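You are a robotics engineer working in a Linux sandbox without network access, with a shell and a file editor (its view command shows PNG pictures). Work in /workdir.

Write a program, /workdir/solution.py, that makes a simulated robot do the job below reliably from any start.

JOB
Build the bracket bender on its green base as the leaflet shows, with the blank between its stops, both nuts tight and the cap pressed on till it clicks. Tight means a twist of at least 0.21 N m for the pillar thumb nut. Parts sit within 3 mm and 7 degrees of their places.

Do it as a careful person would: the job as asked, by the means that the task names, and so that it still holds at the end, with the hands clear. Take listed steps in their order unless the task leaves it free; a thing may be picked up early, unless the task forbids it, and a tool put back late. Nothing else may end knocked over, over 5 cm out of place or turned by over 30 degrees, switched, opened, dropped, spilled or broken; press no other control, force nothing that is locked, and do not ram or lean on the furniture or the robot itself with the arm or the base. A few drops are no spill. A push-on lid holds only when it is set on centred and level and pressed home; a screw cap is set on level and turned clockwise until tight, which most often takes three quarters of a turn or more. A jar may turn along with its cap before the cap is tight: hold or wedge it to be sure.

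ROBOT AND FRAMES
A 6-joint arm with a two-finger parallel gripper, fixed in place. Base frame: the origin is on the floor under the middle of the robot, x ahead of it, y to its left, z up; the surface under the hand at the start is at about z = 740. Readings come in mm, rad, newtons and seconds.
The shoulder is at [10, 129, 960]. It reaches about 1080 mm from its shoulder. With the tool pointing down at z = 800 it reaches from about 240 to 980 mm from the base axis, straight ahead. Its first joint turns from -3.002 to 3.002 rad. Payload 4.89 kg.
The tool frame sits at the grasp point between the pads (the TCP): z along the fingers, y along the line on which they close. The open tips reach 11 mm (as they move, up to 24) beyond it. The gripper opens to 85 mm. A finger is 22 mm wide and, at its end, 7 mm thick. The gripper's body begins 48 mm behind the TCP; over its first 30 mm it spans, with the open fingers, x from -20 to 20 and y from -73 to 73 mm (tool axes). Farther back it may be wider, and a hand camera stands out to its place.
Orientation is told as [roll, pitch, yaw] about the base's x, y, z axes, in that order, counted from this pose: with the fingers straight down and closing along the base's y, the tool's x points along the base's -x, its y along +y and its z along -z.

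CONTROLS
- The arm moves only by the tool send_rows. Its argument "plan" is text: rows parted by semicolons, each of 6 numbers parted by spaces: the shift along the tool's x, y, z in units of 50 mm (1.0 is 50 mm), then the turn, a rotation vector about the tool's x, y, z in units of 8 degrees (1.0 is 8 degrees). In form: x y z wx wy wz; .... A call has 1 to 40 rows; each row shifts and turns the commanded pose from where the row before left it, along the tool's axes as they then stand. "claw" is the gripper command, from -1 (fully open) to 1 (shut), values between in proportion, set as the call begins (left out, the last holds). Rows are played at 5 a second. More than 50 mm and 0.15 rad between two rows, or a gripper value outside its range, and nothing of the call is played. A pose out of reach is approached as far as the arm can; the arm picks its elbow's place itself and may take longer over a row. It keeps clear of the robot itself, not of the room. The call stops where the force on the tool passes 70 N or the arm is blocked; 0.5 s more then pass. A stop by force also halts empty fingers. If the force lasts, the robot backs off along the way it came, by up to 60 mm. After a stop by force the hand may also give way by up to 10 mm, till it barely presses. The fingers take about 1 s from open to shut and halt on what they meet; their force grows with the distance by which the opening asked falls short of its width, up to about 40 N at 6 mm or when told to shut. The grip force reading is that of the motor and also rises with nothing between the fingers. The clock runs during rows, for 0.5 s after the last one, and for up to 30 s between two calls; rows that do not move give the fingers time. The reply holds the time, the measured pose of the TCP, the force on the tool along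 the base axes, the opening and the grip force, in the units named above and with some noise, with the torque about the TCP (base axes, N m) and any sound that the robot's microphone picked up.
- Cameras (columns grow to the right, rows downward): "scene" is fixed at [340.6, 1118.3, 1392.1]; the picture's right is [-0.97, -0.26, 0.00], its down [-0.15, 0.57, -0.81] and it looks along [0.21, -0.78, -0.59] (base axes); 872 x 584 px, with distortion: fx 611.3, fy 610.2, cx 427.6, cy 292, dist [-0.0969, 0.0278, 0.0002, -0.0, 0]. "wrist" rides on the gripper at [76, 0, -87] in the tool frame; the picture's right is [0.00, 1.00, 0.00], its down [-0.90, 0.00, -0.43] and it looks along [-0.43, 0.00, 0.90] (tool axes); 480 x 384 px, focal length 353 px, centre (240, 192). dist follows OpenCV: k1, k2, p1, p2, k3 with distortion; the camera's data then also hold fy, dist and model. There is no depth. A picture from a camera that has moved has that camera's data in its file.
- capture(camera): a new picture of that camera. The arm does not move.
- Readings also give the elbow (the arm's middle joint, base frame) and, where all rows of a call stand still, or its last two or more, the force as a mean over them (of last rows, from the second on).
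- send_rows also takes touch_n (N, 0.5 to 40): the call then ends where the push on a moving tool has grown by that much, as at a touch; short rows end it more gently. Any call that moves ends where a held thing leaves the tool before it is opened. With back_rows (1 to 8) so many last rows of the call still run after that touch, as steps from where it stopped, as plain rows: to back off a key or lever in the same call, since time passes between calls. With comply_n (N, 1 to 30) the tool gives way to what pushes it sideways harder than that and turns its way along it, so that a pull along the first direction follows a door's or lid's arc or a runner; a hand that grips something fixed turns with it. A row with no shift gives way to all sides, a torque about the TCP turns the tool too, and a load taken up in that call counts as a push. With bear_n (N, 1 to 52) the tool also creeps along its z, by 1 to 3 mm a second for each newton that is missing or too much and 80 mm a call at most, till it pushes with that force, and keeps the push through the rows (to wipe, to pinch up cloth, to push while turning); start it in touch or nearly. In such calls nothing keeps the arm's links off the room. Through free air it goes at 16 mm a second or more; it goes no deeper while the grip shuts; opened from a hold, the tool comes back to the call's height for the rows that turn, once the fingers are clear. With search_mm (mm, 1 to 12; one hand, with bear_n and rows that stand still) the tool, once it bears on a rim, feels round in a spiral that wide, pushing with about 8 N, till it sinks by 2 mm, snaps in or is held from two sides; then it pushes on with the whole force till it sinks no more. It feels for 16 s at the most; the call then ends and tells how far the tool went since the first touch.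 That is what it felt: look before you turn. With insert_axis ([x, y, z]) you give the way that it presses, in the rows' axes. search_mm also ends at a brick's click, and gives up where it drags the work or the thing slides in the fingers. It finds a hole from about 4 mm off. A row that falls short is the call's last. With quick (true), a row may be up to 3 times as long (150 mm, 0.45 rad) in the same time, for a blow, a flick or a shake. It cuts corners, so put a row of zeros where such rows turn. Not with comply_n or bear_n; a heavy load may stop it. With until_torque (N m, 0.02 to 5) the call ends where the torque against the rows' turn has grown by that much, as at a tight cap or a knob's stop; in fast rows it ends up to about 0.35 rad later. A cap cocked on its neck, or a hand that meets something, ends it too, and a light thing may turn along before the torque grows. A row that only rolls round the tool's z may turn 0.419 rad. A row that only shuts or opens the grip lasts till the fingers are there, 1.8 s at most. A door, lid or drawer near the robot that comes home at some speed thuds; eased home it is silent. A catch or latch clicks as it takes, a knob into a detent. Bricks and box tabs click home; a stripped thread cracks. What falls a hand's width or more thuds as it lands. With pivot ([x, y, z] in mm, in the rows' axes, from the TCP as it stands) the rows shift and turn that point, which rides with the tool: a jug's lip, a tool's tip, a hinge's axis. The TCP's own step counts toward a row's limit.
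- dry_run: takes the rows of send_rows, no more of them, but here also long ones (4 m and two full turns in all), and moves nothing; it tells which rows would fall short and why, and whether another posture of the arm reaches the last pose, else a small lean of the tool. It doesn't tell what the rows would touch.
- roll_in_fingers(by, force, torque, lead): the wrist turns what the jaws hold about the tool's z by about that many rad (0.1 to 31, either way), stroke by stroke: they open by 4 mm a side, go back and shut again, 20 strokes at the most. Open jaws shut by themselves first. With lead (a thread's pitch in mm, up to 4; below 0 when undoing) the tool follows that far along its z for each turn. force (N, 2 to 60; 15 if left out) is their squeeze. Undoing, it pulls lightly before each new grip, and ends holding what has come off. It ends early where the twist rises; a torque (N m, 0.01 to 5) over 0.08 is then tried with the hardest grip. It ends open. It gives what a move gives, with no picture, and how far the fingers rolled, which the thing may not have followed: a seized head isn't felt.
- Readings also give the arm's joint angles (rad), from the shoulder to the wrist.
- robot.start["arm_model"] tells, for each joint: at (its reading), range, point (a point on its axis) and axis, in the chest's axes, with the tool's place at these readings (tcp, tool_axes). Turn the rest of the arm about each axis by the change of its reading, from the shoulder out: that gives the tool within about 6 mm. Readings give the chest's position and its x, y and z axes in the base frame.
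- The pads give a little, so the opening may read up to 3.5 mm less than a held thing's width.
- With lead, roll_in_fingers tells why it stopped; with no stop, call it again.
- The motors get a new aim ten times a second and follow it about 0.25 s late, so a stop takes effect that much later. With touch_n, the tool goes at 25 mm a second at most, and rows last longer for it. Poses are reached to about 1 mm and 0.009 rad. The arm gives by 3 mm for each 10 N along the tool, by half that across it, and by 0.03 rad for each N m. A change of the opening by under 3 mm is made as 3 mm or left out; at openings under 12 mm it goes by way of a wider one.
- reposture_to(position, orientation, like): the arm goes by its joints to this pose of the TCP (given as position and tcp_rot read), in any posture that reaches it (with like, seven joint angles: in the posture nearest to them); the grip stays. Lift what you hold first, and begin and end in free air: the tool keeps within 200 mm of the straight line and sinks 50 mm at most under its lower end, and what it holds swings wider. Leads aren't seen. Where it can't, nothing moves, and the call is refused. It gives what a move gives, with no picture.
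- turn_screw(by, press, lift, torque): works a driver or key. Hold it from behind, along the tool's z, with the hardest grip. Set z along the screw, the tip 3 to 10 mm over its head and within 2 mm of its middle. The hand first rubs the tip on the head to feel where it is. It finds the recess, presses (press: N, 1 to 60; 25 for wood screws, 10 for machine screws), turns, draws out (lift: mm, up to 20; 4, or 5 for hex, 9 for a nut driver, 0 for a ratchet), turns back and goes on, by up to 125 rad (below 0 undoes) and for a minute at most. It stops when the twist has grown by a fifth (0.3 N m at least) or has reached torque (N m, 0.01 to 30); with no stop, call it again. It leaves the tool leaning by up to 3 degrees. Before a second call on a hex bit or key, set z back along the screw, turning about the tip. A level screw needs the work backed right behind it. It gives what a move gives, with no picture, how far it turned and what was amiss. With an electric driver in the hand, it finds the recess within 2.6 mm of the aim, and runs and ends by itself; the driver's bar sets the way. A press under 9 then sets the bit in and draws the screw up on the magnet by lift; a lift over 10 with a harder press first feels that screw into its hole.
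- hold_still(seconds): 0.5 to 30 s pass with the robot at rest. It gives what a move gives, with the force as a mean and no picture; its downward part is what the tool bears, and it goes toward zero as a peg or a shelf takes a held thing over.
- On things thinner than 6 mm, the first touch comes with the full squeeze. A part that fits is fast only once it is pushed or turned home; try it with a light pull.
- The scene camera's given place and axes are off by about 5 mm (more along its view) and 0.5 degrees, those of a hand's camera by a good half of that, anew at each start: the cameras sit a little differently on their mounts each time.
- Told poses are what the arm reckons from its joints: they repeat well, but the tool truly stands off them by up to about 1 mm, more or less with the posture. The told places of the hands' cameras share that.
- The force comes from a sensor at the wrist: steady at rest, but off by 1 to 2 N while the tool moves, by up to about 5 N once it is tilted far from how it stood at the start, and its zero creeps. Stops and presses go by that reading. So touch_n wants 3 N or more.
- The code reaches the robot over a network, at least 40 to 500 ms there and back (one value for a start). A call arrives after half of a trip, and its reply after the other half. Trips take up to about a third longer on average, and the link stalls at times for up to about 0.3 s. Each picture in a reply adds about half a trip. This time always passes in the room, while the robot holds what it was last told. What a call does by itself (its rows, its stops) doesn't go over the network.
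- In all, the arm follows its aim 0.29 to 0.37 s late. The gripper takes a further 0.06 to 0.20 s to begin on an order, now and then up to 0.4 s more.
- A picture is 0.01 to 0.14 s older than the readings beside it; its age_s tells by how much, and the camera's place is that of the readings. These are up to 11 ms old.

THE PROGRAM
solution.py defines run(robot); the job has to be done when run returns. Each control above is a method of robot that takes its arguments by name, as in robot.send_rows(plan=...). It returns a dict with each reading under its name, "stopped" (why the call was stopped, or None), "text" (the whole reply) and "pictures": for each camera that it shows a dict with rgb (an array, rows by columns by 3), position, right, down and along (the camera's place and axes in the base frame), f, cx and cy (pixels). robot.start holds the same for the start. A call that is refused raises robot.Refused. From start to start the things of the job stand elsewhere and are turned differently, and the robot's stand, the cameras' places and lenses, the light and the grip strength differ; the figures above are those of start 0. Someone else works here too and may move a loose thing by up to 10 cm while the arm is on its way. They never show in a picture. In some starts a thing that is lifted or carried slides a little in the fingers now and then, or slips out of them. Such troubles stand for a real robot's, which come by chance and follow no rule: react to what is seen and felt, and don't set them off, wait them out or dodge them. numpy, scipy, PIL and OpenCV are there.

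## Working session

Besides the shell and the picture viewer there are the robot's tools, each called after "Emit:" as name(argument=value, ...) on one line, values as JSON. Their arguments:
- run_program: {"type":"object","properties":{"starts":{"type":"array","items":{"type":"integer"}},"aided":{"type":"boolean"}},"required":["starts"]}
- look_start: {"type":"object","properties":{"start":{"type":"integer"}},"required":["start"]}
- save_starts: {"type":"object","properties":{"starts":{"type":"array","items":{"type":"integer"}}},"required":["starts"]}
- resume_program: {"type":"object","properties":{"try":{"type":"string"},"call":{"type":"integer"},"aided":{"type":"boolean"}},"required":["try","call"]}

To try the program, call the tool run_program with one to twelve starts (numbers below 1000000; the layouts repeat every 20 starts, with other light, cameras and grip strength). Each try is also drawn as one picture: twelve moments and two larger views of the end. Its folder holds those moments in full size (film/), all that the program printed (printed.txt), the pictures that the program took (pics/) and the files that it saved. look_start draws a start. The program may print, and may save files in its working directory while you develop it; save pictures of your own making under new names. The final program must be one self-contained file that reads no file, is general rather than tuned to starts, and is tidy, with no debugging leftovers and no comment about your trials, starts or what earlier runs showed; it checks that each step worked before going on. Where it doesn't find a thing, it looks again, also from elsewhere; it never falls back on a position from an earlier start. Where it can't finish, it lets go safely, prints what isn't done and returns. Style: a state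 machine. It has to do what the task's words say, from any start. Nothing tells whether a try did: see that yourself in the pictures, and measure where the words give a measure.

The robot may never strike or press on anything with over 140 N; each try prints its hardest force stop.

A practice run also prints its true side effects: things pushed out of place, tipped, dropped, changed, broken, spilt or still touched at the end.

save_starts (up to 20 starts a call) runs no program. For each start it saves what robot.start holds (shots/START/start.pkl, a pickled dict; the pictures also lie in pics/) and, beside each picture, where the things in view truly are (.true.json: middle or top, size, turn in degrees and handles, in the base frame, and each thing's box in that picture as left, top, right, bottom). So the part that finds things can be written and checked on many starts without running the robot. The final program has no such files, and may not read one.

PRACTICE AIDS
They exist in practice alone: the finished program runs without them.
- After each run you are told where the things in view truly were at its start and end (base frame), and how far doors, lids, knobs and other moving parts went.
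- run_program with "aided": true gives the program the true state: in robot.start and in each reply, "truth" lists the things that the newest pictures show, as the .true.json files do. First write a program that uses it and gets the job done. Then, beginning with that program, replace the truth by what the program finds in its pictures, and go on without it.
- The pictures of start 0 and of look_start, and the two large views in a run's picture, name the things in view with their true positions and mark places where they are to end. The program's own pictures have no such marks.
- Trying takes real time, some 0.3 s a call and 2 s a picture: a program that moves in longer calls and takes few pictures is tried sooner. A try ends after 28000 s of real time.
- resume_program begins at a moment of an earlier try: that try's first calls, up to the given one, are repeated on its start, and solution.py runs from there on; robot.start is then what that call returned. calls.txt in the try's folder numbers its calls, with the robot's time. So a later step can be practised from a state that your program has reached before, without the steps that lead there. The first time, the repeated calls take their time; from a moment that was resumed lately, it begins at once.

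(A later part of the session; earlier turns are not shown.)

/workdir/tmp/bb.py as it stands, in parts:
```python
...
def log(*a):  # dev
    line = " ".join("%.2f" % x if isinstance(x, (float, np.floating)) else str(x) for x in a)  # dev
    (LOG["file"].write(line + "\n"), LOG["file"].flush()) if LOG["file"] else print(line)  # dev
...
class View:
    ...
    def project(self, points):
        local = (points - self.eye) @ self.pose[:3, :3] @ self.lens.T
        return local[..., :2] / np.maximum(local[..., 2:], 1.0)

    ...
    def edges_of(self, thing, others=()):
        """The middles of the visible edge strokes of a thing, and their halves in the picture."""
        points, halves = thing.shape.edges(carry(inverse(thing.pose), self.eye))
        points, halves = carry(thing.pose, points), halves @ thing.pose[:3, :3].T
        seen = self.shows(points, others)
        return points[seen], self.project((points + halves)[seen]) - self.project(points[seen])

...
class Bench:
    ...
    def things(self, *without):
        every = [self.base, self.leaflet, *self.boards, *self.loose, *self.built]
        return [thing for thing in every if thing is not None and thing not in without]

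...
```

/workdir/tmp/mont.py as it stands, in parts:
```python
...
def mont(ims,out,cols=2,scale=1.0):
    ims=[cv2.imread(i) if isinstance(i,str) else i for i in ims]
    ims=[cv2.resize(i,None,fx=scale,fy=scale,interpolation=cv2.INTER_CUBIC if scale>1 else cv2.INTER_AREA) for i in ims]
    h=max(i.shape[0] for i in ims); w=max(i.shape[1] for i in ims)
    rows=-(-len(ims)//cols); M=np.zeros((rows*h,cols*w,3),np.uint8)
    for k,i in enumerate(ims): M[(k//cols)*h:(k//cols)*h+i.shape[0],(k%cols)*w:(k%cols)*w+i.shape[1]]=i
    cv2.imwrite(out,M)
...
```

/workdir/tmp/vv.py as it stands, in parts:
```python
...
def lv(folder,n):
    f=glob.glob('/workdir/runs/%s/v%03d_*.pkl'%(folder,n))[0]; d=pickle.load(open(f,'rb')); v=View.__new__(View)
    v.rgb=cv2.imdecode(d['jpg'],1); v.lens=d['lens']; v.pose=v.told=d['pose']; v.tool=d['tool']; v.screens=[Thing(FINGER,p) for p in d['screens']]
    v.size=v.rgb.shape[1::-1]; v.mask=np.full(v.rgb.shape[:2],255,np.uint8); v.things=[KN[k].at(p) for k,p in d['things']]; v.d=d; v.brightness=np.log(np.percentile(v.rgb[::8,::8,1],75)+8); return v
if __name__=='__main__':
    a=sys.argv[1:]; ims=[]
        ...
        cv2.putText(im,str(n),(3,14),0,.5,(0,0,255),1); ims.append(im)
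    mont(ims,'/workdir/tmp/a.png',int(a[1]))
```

```bash
cd /workdir; echo == 76; awk '/^CHOOSE.* bush /{p=1} p' runs/020_start76/log.txt | grep -E "^[A-Z]|plan|load \*|parked|study|found" | grep -v -E "^\s+\[v|^CHOOSE|^AIM|^TAKE|^STUDY" | cut -c1-140 | head -70
```

```text
== 76
  plan bush (599.2 114.8 758.3) L0.0 Y-91.3 slant None open 44 room 10.75 lean 0.00 0.15 short 0.00 load [-0.  -0.  36.9]
BRING t=842 cpu=53 call=368 bush -90.00
  load * 0.63 [-0.27 -0.07 -0.  ] [-0.02 -0.   -0.  ] 30.00
INSERT t=846 cpu=54 call=370 bush -90.00
RELEASE t=858 cpu=54 call=373 bush -90.00
CHECK t=861 cpu=54 call=375 bush -90.00
  study bush (468.5 4.6 753.0) L66.1 Y-175.9 0.76
  plan bush (468.5 4.6 753.0) L66.1 Y-175.9 slant 0.00 open 44 room 11.04 lean 24.36 45.00 short 0.00 load [-10.23  -0.51  28.82]
PARK t=893 cpu=56 call=390 bush 90.00
  load * 0.52 [0.17 0.16 0.68] [0.02 0.01 0.02] 30.00
  parked True bush (401.1 375.6 749.8) L0.0 Y17.7 0.00 [ 0.03 -0.57 -0.12] [0.5, 1.6, 2.2]
  study bush (400.8 375.2 750.5) L0.0 Y18.1 0.75
  plan bush (400.8 375.2 750.5) L0.0 Y18.1 slant None open 44 room 12.00 lean 0.00 0.15 short 0.00 load [ 0.   0.  36.9]
BRING t=939 cpu=58 call=410 bush 90.00
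TROUBLE the arm did not arrive (stopped in row 13: the held thing left the tool)
RECOVER t=942 cpu=58 call=411 bush 90.00
REVIEW t=943 cpu=58 call=412 bush 90.00
HUNT t=957 cpu=58 call=418 bush 90.00
  study bush (620.7 434.6 829.6) L180.0 Y-178.5 0.74
  plan bush (620.7 434.6 829.6) L180.0 Y-178.5 slant 3.14 open 44 room 6.28 lean 0.00 0.00 short 0.50 load [ 0.   -0.    4.56]
PARK t=1042 cpu=79 call=451 bush 90.00
  load * 0.72 [ 0.18 -0.02  0.  ] [-0.02  0.    0.  ] 30.00
  parked True bush (400.9 376.0 749.8) L180.0 Y-162.2 0.50 [ 0.17 -0.83  0.3 ] [0.4, 1.1, 0.2]
AUDIT t=1057 cpu=80 call=457 bush 90.00
  study bush (400.7 375.5 749.5) L180.0 Y-162.2 0.70
  plan bush (400.7 375.5 749.5) L180.0 Y-162.2 slant 3.14 open 44 room 10.80 lean 0.00 0.00 short 0.00 load [0.   0.   5.46]
PARK t=1096 cpu=82 call=475 bush 90.00
  load * 0.72 [-0.23 -0.05 -0.  ] [ 0.   -0.01 -0.  ] 29.10
  parked True bush (401.2 375.5 749.8) L180.0 Y-162.3 0.00 [ 0.29 -0.07 -0.21] [-0.3, 0.3, 0.4]
  study bush (401.0 375.4 750.3) L180.0 Y-161.7 0.77
  plan bush (401.0 375.4 750.3) L180.0 Y-161.7 slant 3.14 open 44 room 10.80 lean 0.00 0.00 short 0.50 load [ 0.   -0.    4.63]
PARK t=1138 cpu=84 call=495 bush 90.00
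  load * 0.73 [-0.16 -0.01  0.  ] [-0. -0. -0.] 30.00
  parked True bush (401.2 375.5 749.8) L180.0 Y-162.3 0.80 [-0.38  0.69  0.13] [0.1, 0.3, -0.3]
  study bush (401.0 375.9 750.1) L180.0 Y-163.1 0.76
  plan bush (401.0 375.9 750.1) L180.0 Y-163.1 slant 3.14 open 44 room 10.80 lean 0.00 0.00 short 0.00 load [0.   0.   4.87]
PARK t=1182 cpu=86 call=515 bush 90.00
  load * 0.72 [0.16 0.03 0.  ] [ 0.01 -0.    0.  ] 29.10
  parked True bush (401.2 375.5 749.8) L180.0 Y-162.3 0.50 [0.18 0.05 0.39] [-0.5, 0.2, 0.9]
  study bush (401.2 375.4 750.1) L180.0 Y108.5 0.75
  plan bush (401.2 375.4 750.1) L180.0 Y108.5 slant 3.14 open 44 room 10.80 lean 0.00 0.00 short 0.00 load [0.   0.   4.87]
PARK t=1224 cpu=88 call=535 bush 90.00
  load * 0.72 [-0.21 -0.12  0.  ] [-0.01 -0.01  0.  ] 30.00
  parked True bush (401.2 375.5 749.8) L180.0 Y-162.3 0.50 [0.58 0.18 0.28] [0.2, 0.7, 0.4]
  study bush (401.6 375.4 750.2) L180.0 Y-72.1 0.72
  plan bush (401.6 375.4 750.2) L180.0 Y-72.1 slant 3.14 open 44 room 10.80 lean 0.00 0.00 short 0.50 load [ 0.   -0.    4.82]
PARK t=1266 cpu=90 call=555 bush 90.00
  load * 0.70 [ 0.26 -0.15  0.  ] [-0.02 -0.01  0.  ] 29.70
  parked True bush (401.2 375.5 749.8) L180.0 Y-162.3 0.50 [0.02 0.5  0.84] [-0.5, 0.3, 0.7]
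  study bush (400.9 375.8 750.3) L180.0 Y-160.8 0.76
  plan bush (400.9 375.8 750.3) L180.0 Y-160.8 slant 3.14 open 44 room 10.80 lean 0.00 0.00 short 0.50 load [0.   0.   4.62]
PARK t=1308 cpu=92 call=575 bush 90.00
  load * 0.73 [-0.2  -0.09  0.  ] [ 0.01 -0.   -0.  ] 30.00
  parked True bush (401.2 375.5 749.8) L180.0 Y-162.3 0.50 [-0.33  0.61 -0.03] [0.3, 0.6, 0.1]
  study bush (400.9 375.9 749.9) L180.0 Y-164.5 0.73
  plan bush (400.9 375.9 749.9) L180.0 Y-164.5 slant 3.14 open 44 room 10.80 lean 0.00 0.00 short 0.00 load [ 0.   -0.    5.05]
PARK t=1352 cpu=94 call=595 bush 90.00
TROUBLE the arm did not arrive (stopped in row 5: the held thing left the tool)
RECOVER t=1354 cpu=94 call=596 bush 90.00
REVIEW t=1355 cpu=94 call=597 bush 90.00
HUNT t=1369 cpu=95 call=603 bush 90.00
  found bush (399.1 380.7 749.6) L180.0 Y-176.4 0.72
AUDIT t=1389 cpu=97 call=615 bush 90.00
  study bush (399.0 380.4 749.9) L180.0 Y-175.9 0.74
  plan bush (399.0 380.4 749.9) L180.0 Y-175.9 slant 3.14 open 44 room 10.80 lean 0.00 0.00 short 0.00 load [0.  0.  5.1]
PARK t=1428 cpu=99 call=632 bush 90.00
  load * 0.71 [-0.26 -0.01 -0.  ] [-0.01  0.    0.  ] 29.10
  parked True bush (401.3 375.6 749.8) L180.0 Y-162.3 0.50 [0.44 0.15 0.54] [0.1, 0.3, 0.4]
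  study bush (401.6 375.5 750.2) L180.0 Y-161.9 0.77
  plan bush (401.6 375.5 750.2) L180.0 Y-161.9 slant 3.14 open 44 room 10.80 lean 0.00 0.00 short 0.50 load [0.   0.   4.74]
```

```bash
cd /workdir/tmp; ls ../runs/020_start67 | grep -E "seek|check" | tail -4; cat > t69.py <<'E'
from vv import *
import sys
def zoom(v,p,r,size):
    c=v.project(np.array(p,float)); k=r*v.lens[0,0]/np.linalg.norm(v.eye-p); M=np.array([[size/2/k,0,size/2-c[0]*size/2/k],[0,size/2/k,size/2-c[1]*size/2/k]])
    return cv2.warpAffine(v.rgb[:,:,::-1].copy(),M,(size,size),flags=cv2.INTER_CUBIC),M
def shot(folder,n,p,r,size=400,t=None):
    v=lv(folder,n); im,M=zoom(v,p,r,size)
    if t is not None:
        for q in v.project(v.edges_of(t,[x for x in v.things if x.kind is not t.kind])[0])@M[:,:2].T+M[:,2]: cv2.circle(im,(int(round(q[0])),int(round(q[1]))),1,(255,0,255),-1)
    cv2.putText(im,'%s %d'%(folder[-2:],n),(3,14),0,.5,(0,0,255),1); return im
if __name__=='__main__':
    N=[int(os.path.basename(g)[1:4]) for g in sorted(glob.glob('../runs/020_start67/v*_check.pkl'))][-2:]
    ims=[shot('020_start67',n,[601,84,834],70) for n in N]+[shot('020_start91',n,[652,191,750],35) for n in (136,137)]+[shot('020_start91',n,[371,361,749],28) for n in (140,141,142,153)]
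    mont(ims,'/workdir/tmp/a.png',4)
E
python t69.py
```

```text
v064_check.pkl
v066_seek.pkl
v067_check.pkl
v068_check.pkl
```

View /workdir/tmp/a.png

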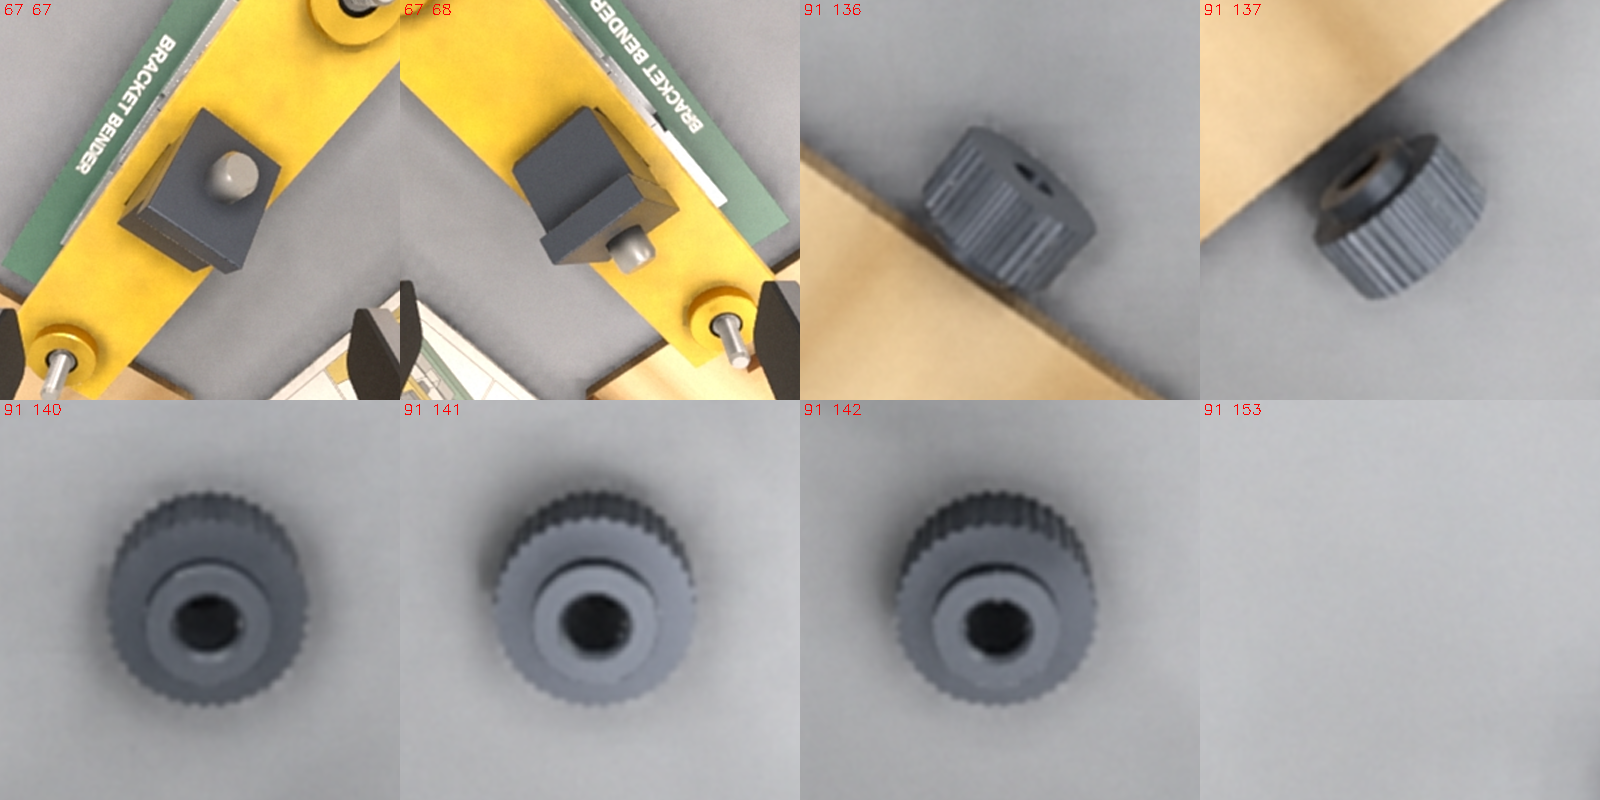

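```bash
cd /workdir; echo == 80; awk '/^CHOOSE.* dowel /{p=1} /^CHOOSE.* die /{p=0} p' runs/020_start80/log.txt | grep -E "TROUBLE|plan|shut|parked|  study|found|floor|  aim|venture" | cut -c1-150 | head -40; echo == 93; grep -B12 -A22 "does not run tight" runs/020_start93/log.txt | grep -v -E "^\s+\[v|load   " | cut -c1-150; echo == 94; grep -B10 -A14 "punch does not go" runs/020_start94/log.txt | grep -v -E "^\s+\[v" | cut -c1-150
```

```text
== 80
  plan dowel (551.8 552.7 764.3) L0.0 Y0.1 slant None open 22 room 12.00 lean 0.00 0.07 short 0.00 load [ 0.    0.   41.67]
  aim dowel (551.6 553.1 764.2) L0.0 Y0.1 0.68 (-0.23 0.40 -0.00 | 0.0 -0.0 0.0)
  shut 8.00 21.10 [0.0, 0.4, 0.4]
  venture dowel (576.9 469.6 753.0) L76.2 Y-4.1 0.39
  study dowel (577.5 470.9 749.3) L90.0 Y4.0 0.42
  plan dowel (577.5 470.9 749.3) L90.0 Y4.0 slant 1.57 open 22 room 2.87 lean 0.00 0.00 short 0.00 load [-27.75   0.    23.92]
  aim dowel (578.8 471.1 749.3) L90.0 Y4.6 0.40 (-0.00 -0.05 1.27 | -0.6 -0.0 0.0)
  shut 0.00 17.10 [-0.2, -0.3, 0.8]
TROUBLE the fingers did not shut on the dowel
  venture dowel (594.4 461.2 743.9) L90.0 Y82.9 0.41
  study dowel (594.5 461.3 744.3) L90.0 Y82.3 0.49
  plan dowel (594.5 461.3 744.3) L90.0 Y82.3 slant 1.57 open 22 room 6.39 lean 0.00 0.00 short 0.00 load [-15.75   0.    24.03]
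  aim dowel (594.8 461.1 744.3) L90.0 Y84.3 0.62 (-0.00 -0.86 -0.21 | -1.9 -0.0 0.0)
  shut 0.00 10.60 [-0.4, -0.7, 6.5]
TROUBLE the fingers did not shut on the dowel
TROUBLE the arm did not arrive (stopped in row 2: the held thing left the tool)
  venture dowel (474.6 622.5 743.6) L90.0 Y4.4 0.35
  study dowel (475.7 622.8 742.3) L73.0 Y3.4 0.26
TROUBLE the dowel is not where it was
  venture dowel (602.8 498.5 760.9) L87.8 Y0.3 0.42
  study dowel (603.4 499.8 758.7) L86.4 Y4.4 0.39
TROUBLE there is no room to grip the dowel
  venture dowel (577.7 469.7 753.1) L76.7 Y-4.2 0.38
  study dowel (577.7 469.7 753.1) L76.7 Y-2.2 0.37
  plan dowel (577.7 469.7 753.1) L76.7 Y-2.2 slant 0.00 open 17 room 5.76 lean 48.31 55.00 short 0.00 load [-7.38  0.   34.57]
  aim dowel (579.3 470.9 753.1) L76.7 Y1.9 0.34 (0.36 0.20 1.53 | -4.0 -0.0 1.0)
  shut 0.00 15.40 [0.6, -0.8, 1.6]
TROUBLE the fingers did not shut on the dowel
  venture dowel (592.2 459.0 743.0) L90.0 Y81.5 0.36
  study dowel (591.9 458.9 743.4) L90.0 Y81.3 0.42
  plan dowel (591.9 458.9 743.4) L90.0 Y81.3 slant 0.00 open 22 room 3.90 lean 35.00 55.00 short 0.00 load [-8.68  0.   34.86]
  aim dowel (592.0 457.3 743.4) L90.0 Y84.7 0.32 (0.00 -1.29 -1.49 | -3.4 -0.0 0.0)
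  shut 7.70 20.70 [1.8, -0.8, 1.4]
  parked True dowel (400.5 329.9 754.7) L0.0 Y44.1 0.00 [-0.3   0.07 -2.93] [2.0, -1.4, 1.8]
  study dowel (400.6 330.9 755.7) L0.0 Y72.8 0.56
  plan dowel (400.6 330.9 755.7) L0.0 Y72.8 slant None open 22 room 12.00 lean 0.00 0.08 short 0.00 load [ 0.    0.   41.67]
  aim dowel (400.3 331.0 755.7) L0.0 Y72.8 0.61 (0.02 0.28 -0.00 | -0.0 -0.0 0.0)
  shut 8.00 21.40 [0.1, -0.8, 0.8]
== 93
  stack 0.78 (-0.15 -0.29 0.02 | 0.0 -0.0 -0.1) far 0.73 (-0.73 -0.48 0.02 | 0.0 -0.0 -0.1)
INSERT t=1568 cpu=132 call=538 nut 90.00
  start False (0.48 -0.26 -0.23 | 0.0 -0.0 0.1)
  bottom True [-0.01 -0.36  7.23] 0.00 [-0.3, 0.4, -0.1]
SCREW t=1576 cpu=132 call=541 nut 90.00
  roll [505.28 219.25 868.57] 42.20 18.33 None 7
  roll [505.98 219.45 865.57] 42.20 34.03 None 6
  roll [505.74 219.21 864.07] 42.50 45.81 None 8
  roll [505.85 219.53 862.87] 41.10 62.40 None 7
  roll [505.85 219.43 862.27] 42.20 74.96 None 6
TROUBLE the nut does not run tight
RECOVER t=1914 cpu=132 call=546 nut 90.00
REVIEW t=1916 cpu=132 call=547 nut 90.00
  seek base 0.77 (-0.03 -0.02 0.01 | -0.0 -0.0 0.0)
  check nut 0.88 (0.45 0.22 -0.31 | -0.0 0.0 -0.0) off 0.50 raised 0.88 (0.44 0.10 -0.52 | -0.4 -0.0 0.0) -0.41
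REGRIP t=1931 cpu=133 call=553 nut 90.00
SCREW t=1939 cpu=133 call=555 nut 90.00
  roll [505.87 219.71 860.87] 41.50 14.22 None 9
  roll [506.02 219.45 859.97] 41.50 27.84 None 5
  roll [505.07 220.12 860.77] 41.50 37.28 None 8
  roll [504.99 220.05 860.67] 42.20 47.25 the twist at the wrist rose to the torque asked for 9
TRY_NUT t=2231 cpu=134 call=559 nut 90.00
  try stopped in row 29: the torque grew by the amount asked; the commanded pose is now the measured one 27.20 0.07 [-0.16, 0.09, -0.02] (-0.40 -0.16 
CHECK t=2242 cpu=134 call=563 nut 90.00
  stack 0.79 (0.11 0.05 0.03 | 0.0 -0.0 -0.1) far 0.79 (0.07 0.04 0.02 | 0.0 -0.0 -0.3)
  check nut 0.69 (0.18 0.65 -0.26 | -0.0 0.0 -0.0) off 0.68 raised 0.71 (0.00 0.82 -0.35 | 0.1 0.8 -0.0) -0.16
CHOOSE t=2244 cpu=134 call=565 cap 0
  plan cap (536.7 44.5 760.3) L0.0 Y-0.1 slant None open 43.60 room 12.00 lean 0.00 0.04 short 0.00 load [-0.    0.   27.67]
AIM t=2244 cpu=135 call=566 cap 0
== 94
  load * 0.57 [-0.01 -0.12  0.63] [-0.   -0.02 -0.03] 43.90
  load   0.58 [-0.3  -0.14  0.92] [ 0.01 -0.38 -0.05] 43.90
  stack 0.73 (0.30 0.08 -0.01 | -0.0 -0.0 0.0) far 0.73 (0.50 0.07 -0.02 | -0.0 -0.0 0.0)
  guide plate 0.41 (0.54 0.06 -0.02 | -0.0 -0.0 -0.0)
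INSERT t=794 cpu=56 call=360 punch 0
  start False (0.12 -0.44 -0.12 | 0.1 0.0 0.2)
  bottom True [0.48 0.25 5.92] 0.00 [-0.7, -0.3, -1.1]
  bear [-1.3, -1.0, -1.0] {'stopped': 'stopped in row 5: it sank and bears again, or is held from two sides; the commanded pose is now the measured on
  SEARCH [-0.02  2.25  6.22]
TROUBLE the punch does not go in
RECOVER t=813 cpu=56 call=365 punch 0
  load   0.24 [0.01 0.02 0.  ] [ 0.01 -0.01  0.  ] 43.90
  load * 0.60 [-0.03  0.1   5.05] [ 0.03  0.   -0.  ] 43.90
  load   0.62 [-0.41  0.1   5.74] [0.02 0.04 0.03] 43.90
  parked True punch (449.6 324.1 767.5) L0.0 Y-80.2 0.00 [0.17 0.02 0.11] [0.2, -0.1, -2.0]
REVIEW t=832 cpu=57 call=372 punch 0
  seek base 0.76 (0.58 -0.15 0.00 | -0.0 0.0 0.1)
  check punch 0.18 (0.04 0.08 0.10 | 0.0 0.0 0.0) off 0.11 raised 0.20 (-0.22 0.18 1.10 | -0.0 0.5 0.4) 1.29
CHOOSE t=846 cpu=58 call=379 punch 0
STUDY t=846 cpu=58 call=379 punch 0
```

```bash
cd /workdir; grep -A1 -E "^(543|544|545|559|561) " runs/020_start93/replies.txt | sed -E 's/joint angles.*chest axes: \[\[[^|]*\|//; s/tcp_rot[^|]*\|//' | cut -c1-520; grep -E "^\s+\[v[0-9]+ (study|aim)" runs/020_start80/log.txt | head -24 | tr -d '\n'; echo; awk '/^TAKE/{n++} n==3' runs/020_start80/log.txt | head -8 | cut -c1-150
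```

```text
543 roll_in_fingers {'by': 20, 'force': 15, 'torque': 0.3, 'lead': 1.25}
   time_s: 1703.4 | position: [506.2, 219.2, 865.0] |  ft_force: [-0.6, 1.1, -0.8] | mean force: [-0.11, 1.24, -0.65] | ft_torque: [-0.16, -0.09, 0.05] | width: 42.2 | grip_force: 0.1 |  fingers rolled: 15.708 | strokes: 6
544 roll_in_fingers {'by': 20, 'force': 15, 'torque': 0.3, 'lead': 1.25}
   time_s: 1779.4 | position: [505.8, 218.7, 863.5] |  ft_force: [-0.1, 1.5, -0.1] | mean force: [-0.13, 1.82, 0.1] | ft_torque: [-0.22, -0.01, 0.09] | width: 42.5 | grip_force: 0.0 |  fingers rolled: 11.781 | strokes: 8
545 roll_in_fingers {'by': 20, 'force': 15, 'torque': 0.3, 'lead': 1.25}
   time_s: 1854.3 | position: [506.1, 219.3, 862.3] |  ft_force: [0.4, 0.9, 0.2] | mean force: [0.34, 0.81, -0.15] | ft_torque: [-0.15, 0.07, 0.07] | width: 41.1 | grip_force: 0.0 |  fingers rolled: 16.581 | strokes: 7
--
559 roll_in_fingers {'by': 20, 'force': 15, 'torque': 0.3, 'lead': 1.25}
   time_s: 2230.7 | position: [505.7, 219.2, 860.4] |  ft_force: [0.2, 1.4, -0.6] | mean force: [0.03, 1.55, -0.6] | ft_torque: [-0.21, 0.01, 0.06] | width: 42.2 | grip_force: 0.1 |  fingers rolled: 9.966 | strokes: 9 | stopped: the twist at the wrist rose to the torque asked for
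--
561 send_rows {'plan': 40, 'until_torque': 0.25}
   time_s: 2240.0 | position: [505.7, 219.5, 860.5] |  ft_force: [0.7, 1.2, -0.4] | ft_torque: [-0.16, 0.09, -0.02] | width: 27.2 | grip_force: 21.9 |  stopped in row 29: the torque grew by the amount asked; the commanded pose is now the measured one
  [v051 aim]  [v064 study]  [v065 study]  [v066 aim]  [v081 study]  [v082 study]  [v083 aim]  [v098 study]  [v099 study]  [v114 study]  [v115 study]  [v130 study]  [v131 study]  [v132 aim]  [v147 study]  [v148 study]  [v149 aim]  [v151 study]  [v152 study]  [v153 aim]  [v156 aim]  [v159 study]  [v160 study]  [v161 aim]
TAKE t=664 cpu=158 call=253 dowel 40.00
  at (-0.19 -0.11 0.22 | 0.3 -0.0 -0.2) 22.40
  shut 0.00 10.60 [-0.4, -0.7, 6.5]
TROUBLE the fingers did not shut on the dowel
RECOVER t=671 cpu=158 call=256 dowel 40.00
TROUBLE the arm did not arrive (stopped in row 2: the held thing left the tool)
RECOVER t=673 cpu=158 call=257 dowel 40.00
CHOOSE t=674 cpu=158 call=258 dowel 40.00
```

```bash
cd /workdir; python - <<'E'
import glob,re
out=[]
for f in sorted(glob.glob('runs/0[12][7890]_start*/log.txt')):
    t=open(f).read(); 
    for m in re.finditer(r'shut [\d.]+ ([\d.]+)(?:(?!shut).)*?\nSCREW.*?\n((?:  roll.*?\n)+)TRY_NUT.*?\n  try (?:stopped in row (\d+)|None)[^\n]*? ([-\d.]+) \[',t,re.S):
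        rolls=re.findall(r'\] [\d.]+ ([\d.]+) .*?(\d+)\n',m[2])
        out.append((float(m[1]),f[5:8]+'_'+f[14:16],' '.join('%.0f/%s'%(float(a),b) for a,b in rolls[1:]),m[3]))
for o in sorted(out)[:26]: print(*o)
E
cd tmp; cat > t70.py <<'E'
from t69 import *
ims=[]
for n in (81,82,83,147,148,149): 
    v=lv('020_start80',n); ims.append(shot('020_start80',n,v.things[-1].middle,32,380,v.things[-1] if n in (83,149) else None))
for n in (64,65): 
    v=lv('020_start80',n); ims.append(shot('020_start80',n,v.things[-1].middle,45,380,v.things[-1]))
mont(ims,'/workdir/tmp/a.png',4)
E
python t70.py
```

```text
19.8 017_69 34/6 38/5 4
20.1 017_69 34/6 41/7 4
20.7 020_80 34/6 38/4 31
20.7 020_80 34/6 42/6 57/6 61/4 33
21.6 020_93 34/6 46/7 53/7 None
22.3 020_93 34/6 46/8 62/7 75/6 14/9 28/5 37/8 47/9 29
22.9 019_90 34/6 40/6 34
23.2 019_90 34/6 40/6 31
23.5 018_74 34/6 38/4 3
23.9 018_74 34/6 38/4 4
23.9 020_81 34/6 39/4 3
23.9 020_81 34/6 39/4 3
24.8 018_71 34/6 38/4 3
24.8 018_71 34/6 38/4 4
26.4 018_75 34/6 38/4 3
26.4 018_79 34/6 38/4 5
26.7 019_72 34/6 39/4 5
26.8 018_75 34/6 39/4 4
27.0 019_72 34/6 38/4 4
27.4 018_79 34/6 38/4 4
29.9 020_99 34/6 38/4 6
30.5 020_88 34/6 38/4 3
30.8 018_64 34/6 38/4 4
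30.8 020_97 34/6 38/4 4
30.9 020_97 34/6 38/4 3
31.1 020_99 34/6 38/4 4
```

```bash
cd /workdir; ls; wc -l src/*.py
```

```text
build.sh
pics
runs
shots
solution.py
src
start0
tmp
    75 src/00_head.py
    68 src/05_dev.py
   221 src/10_shapes.py
   121 src/20_kit.py
   122 src/30_view.py
   276 src/40_find.py
   147 src/50_arm.py
   257 src/60_bench.py
   209 src/70_grips.py
   509 src/80_build.py
  2005 total
```

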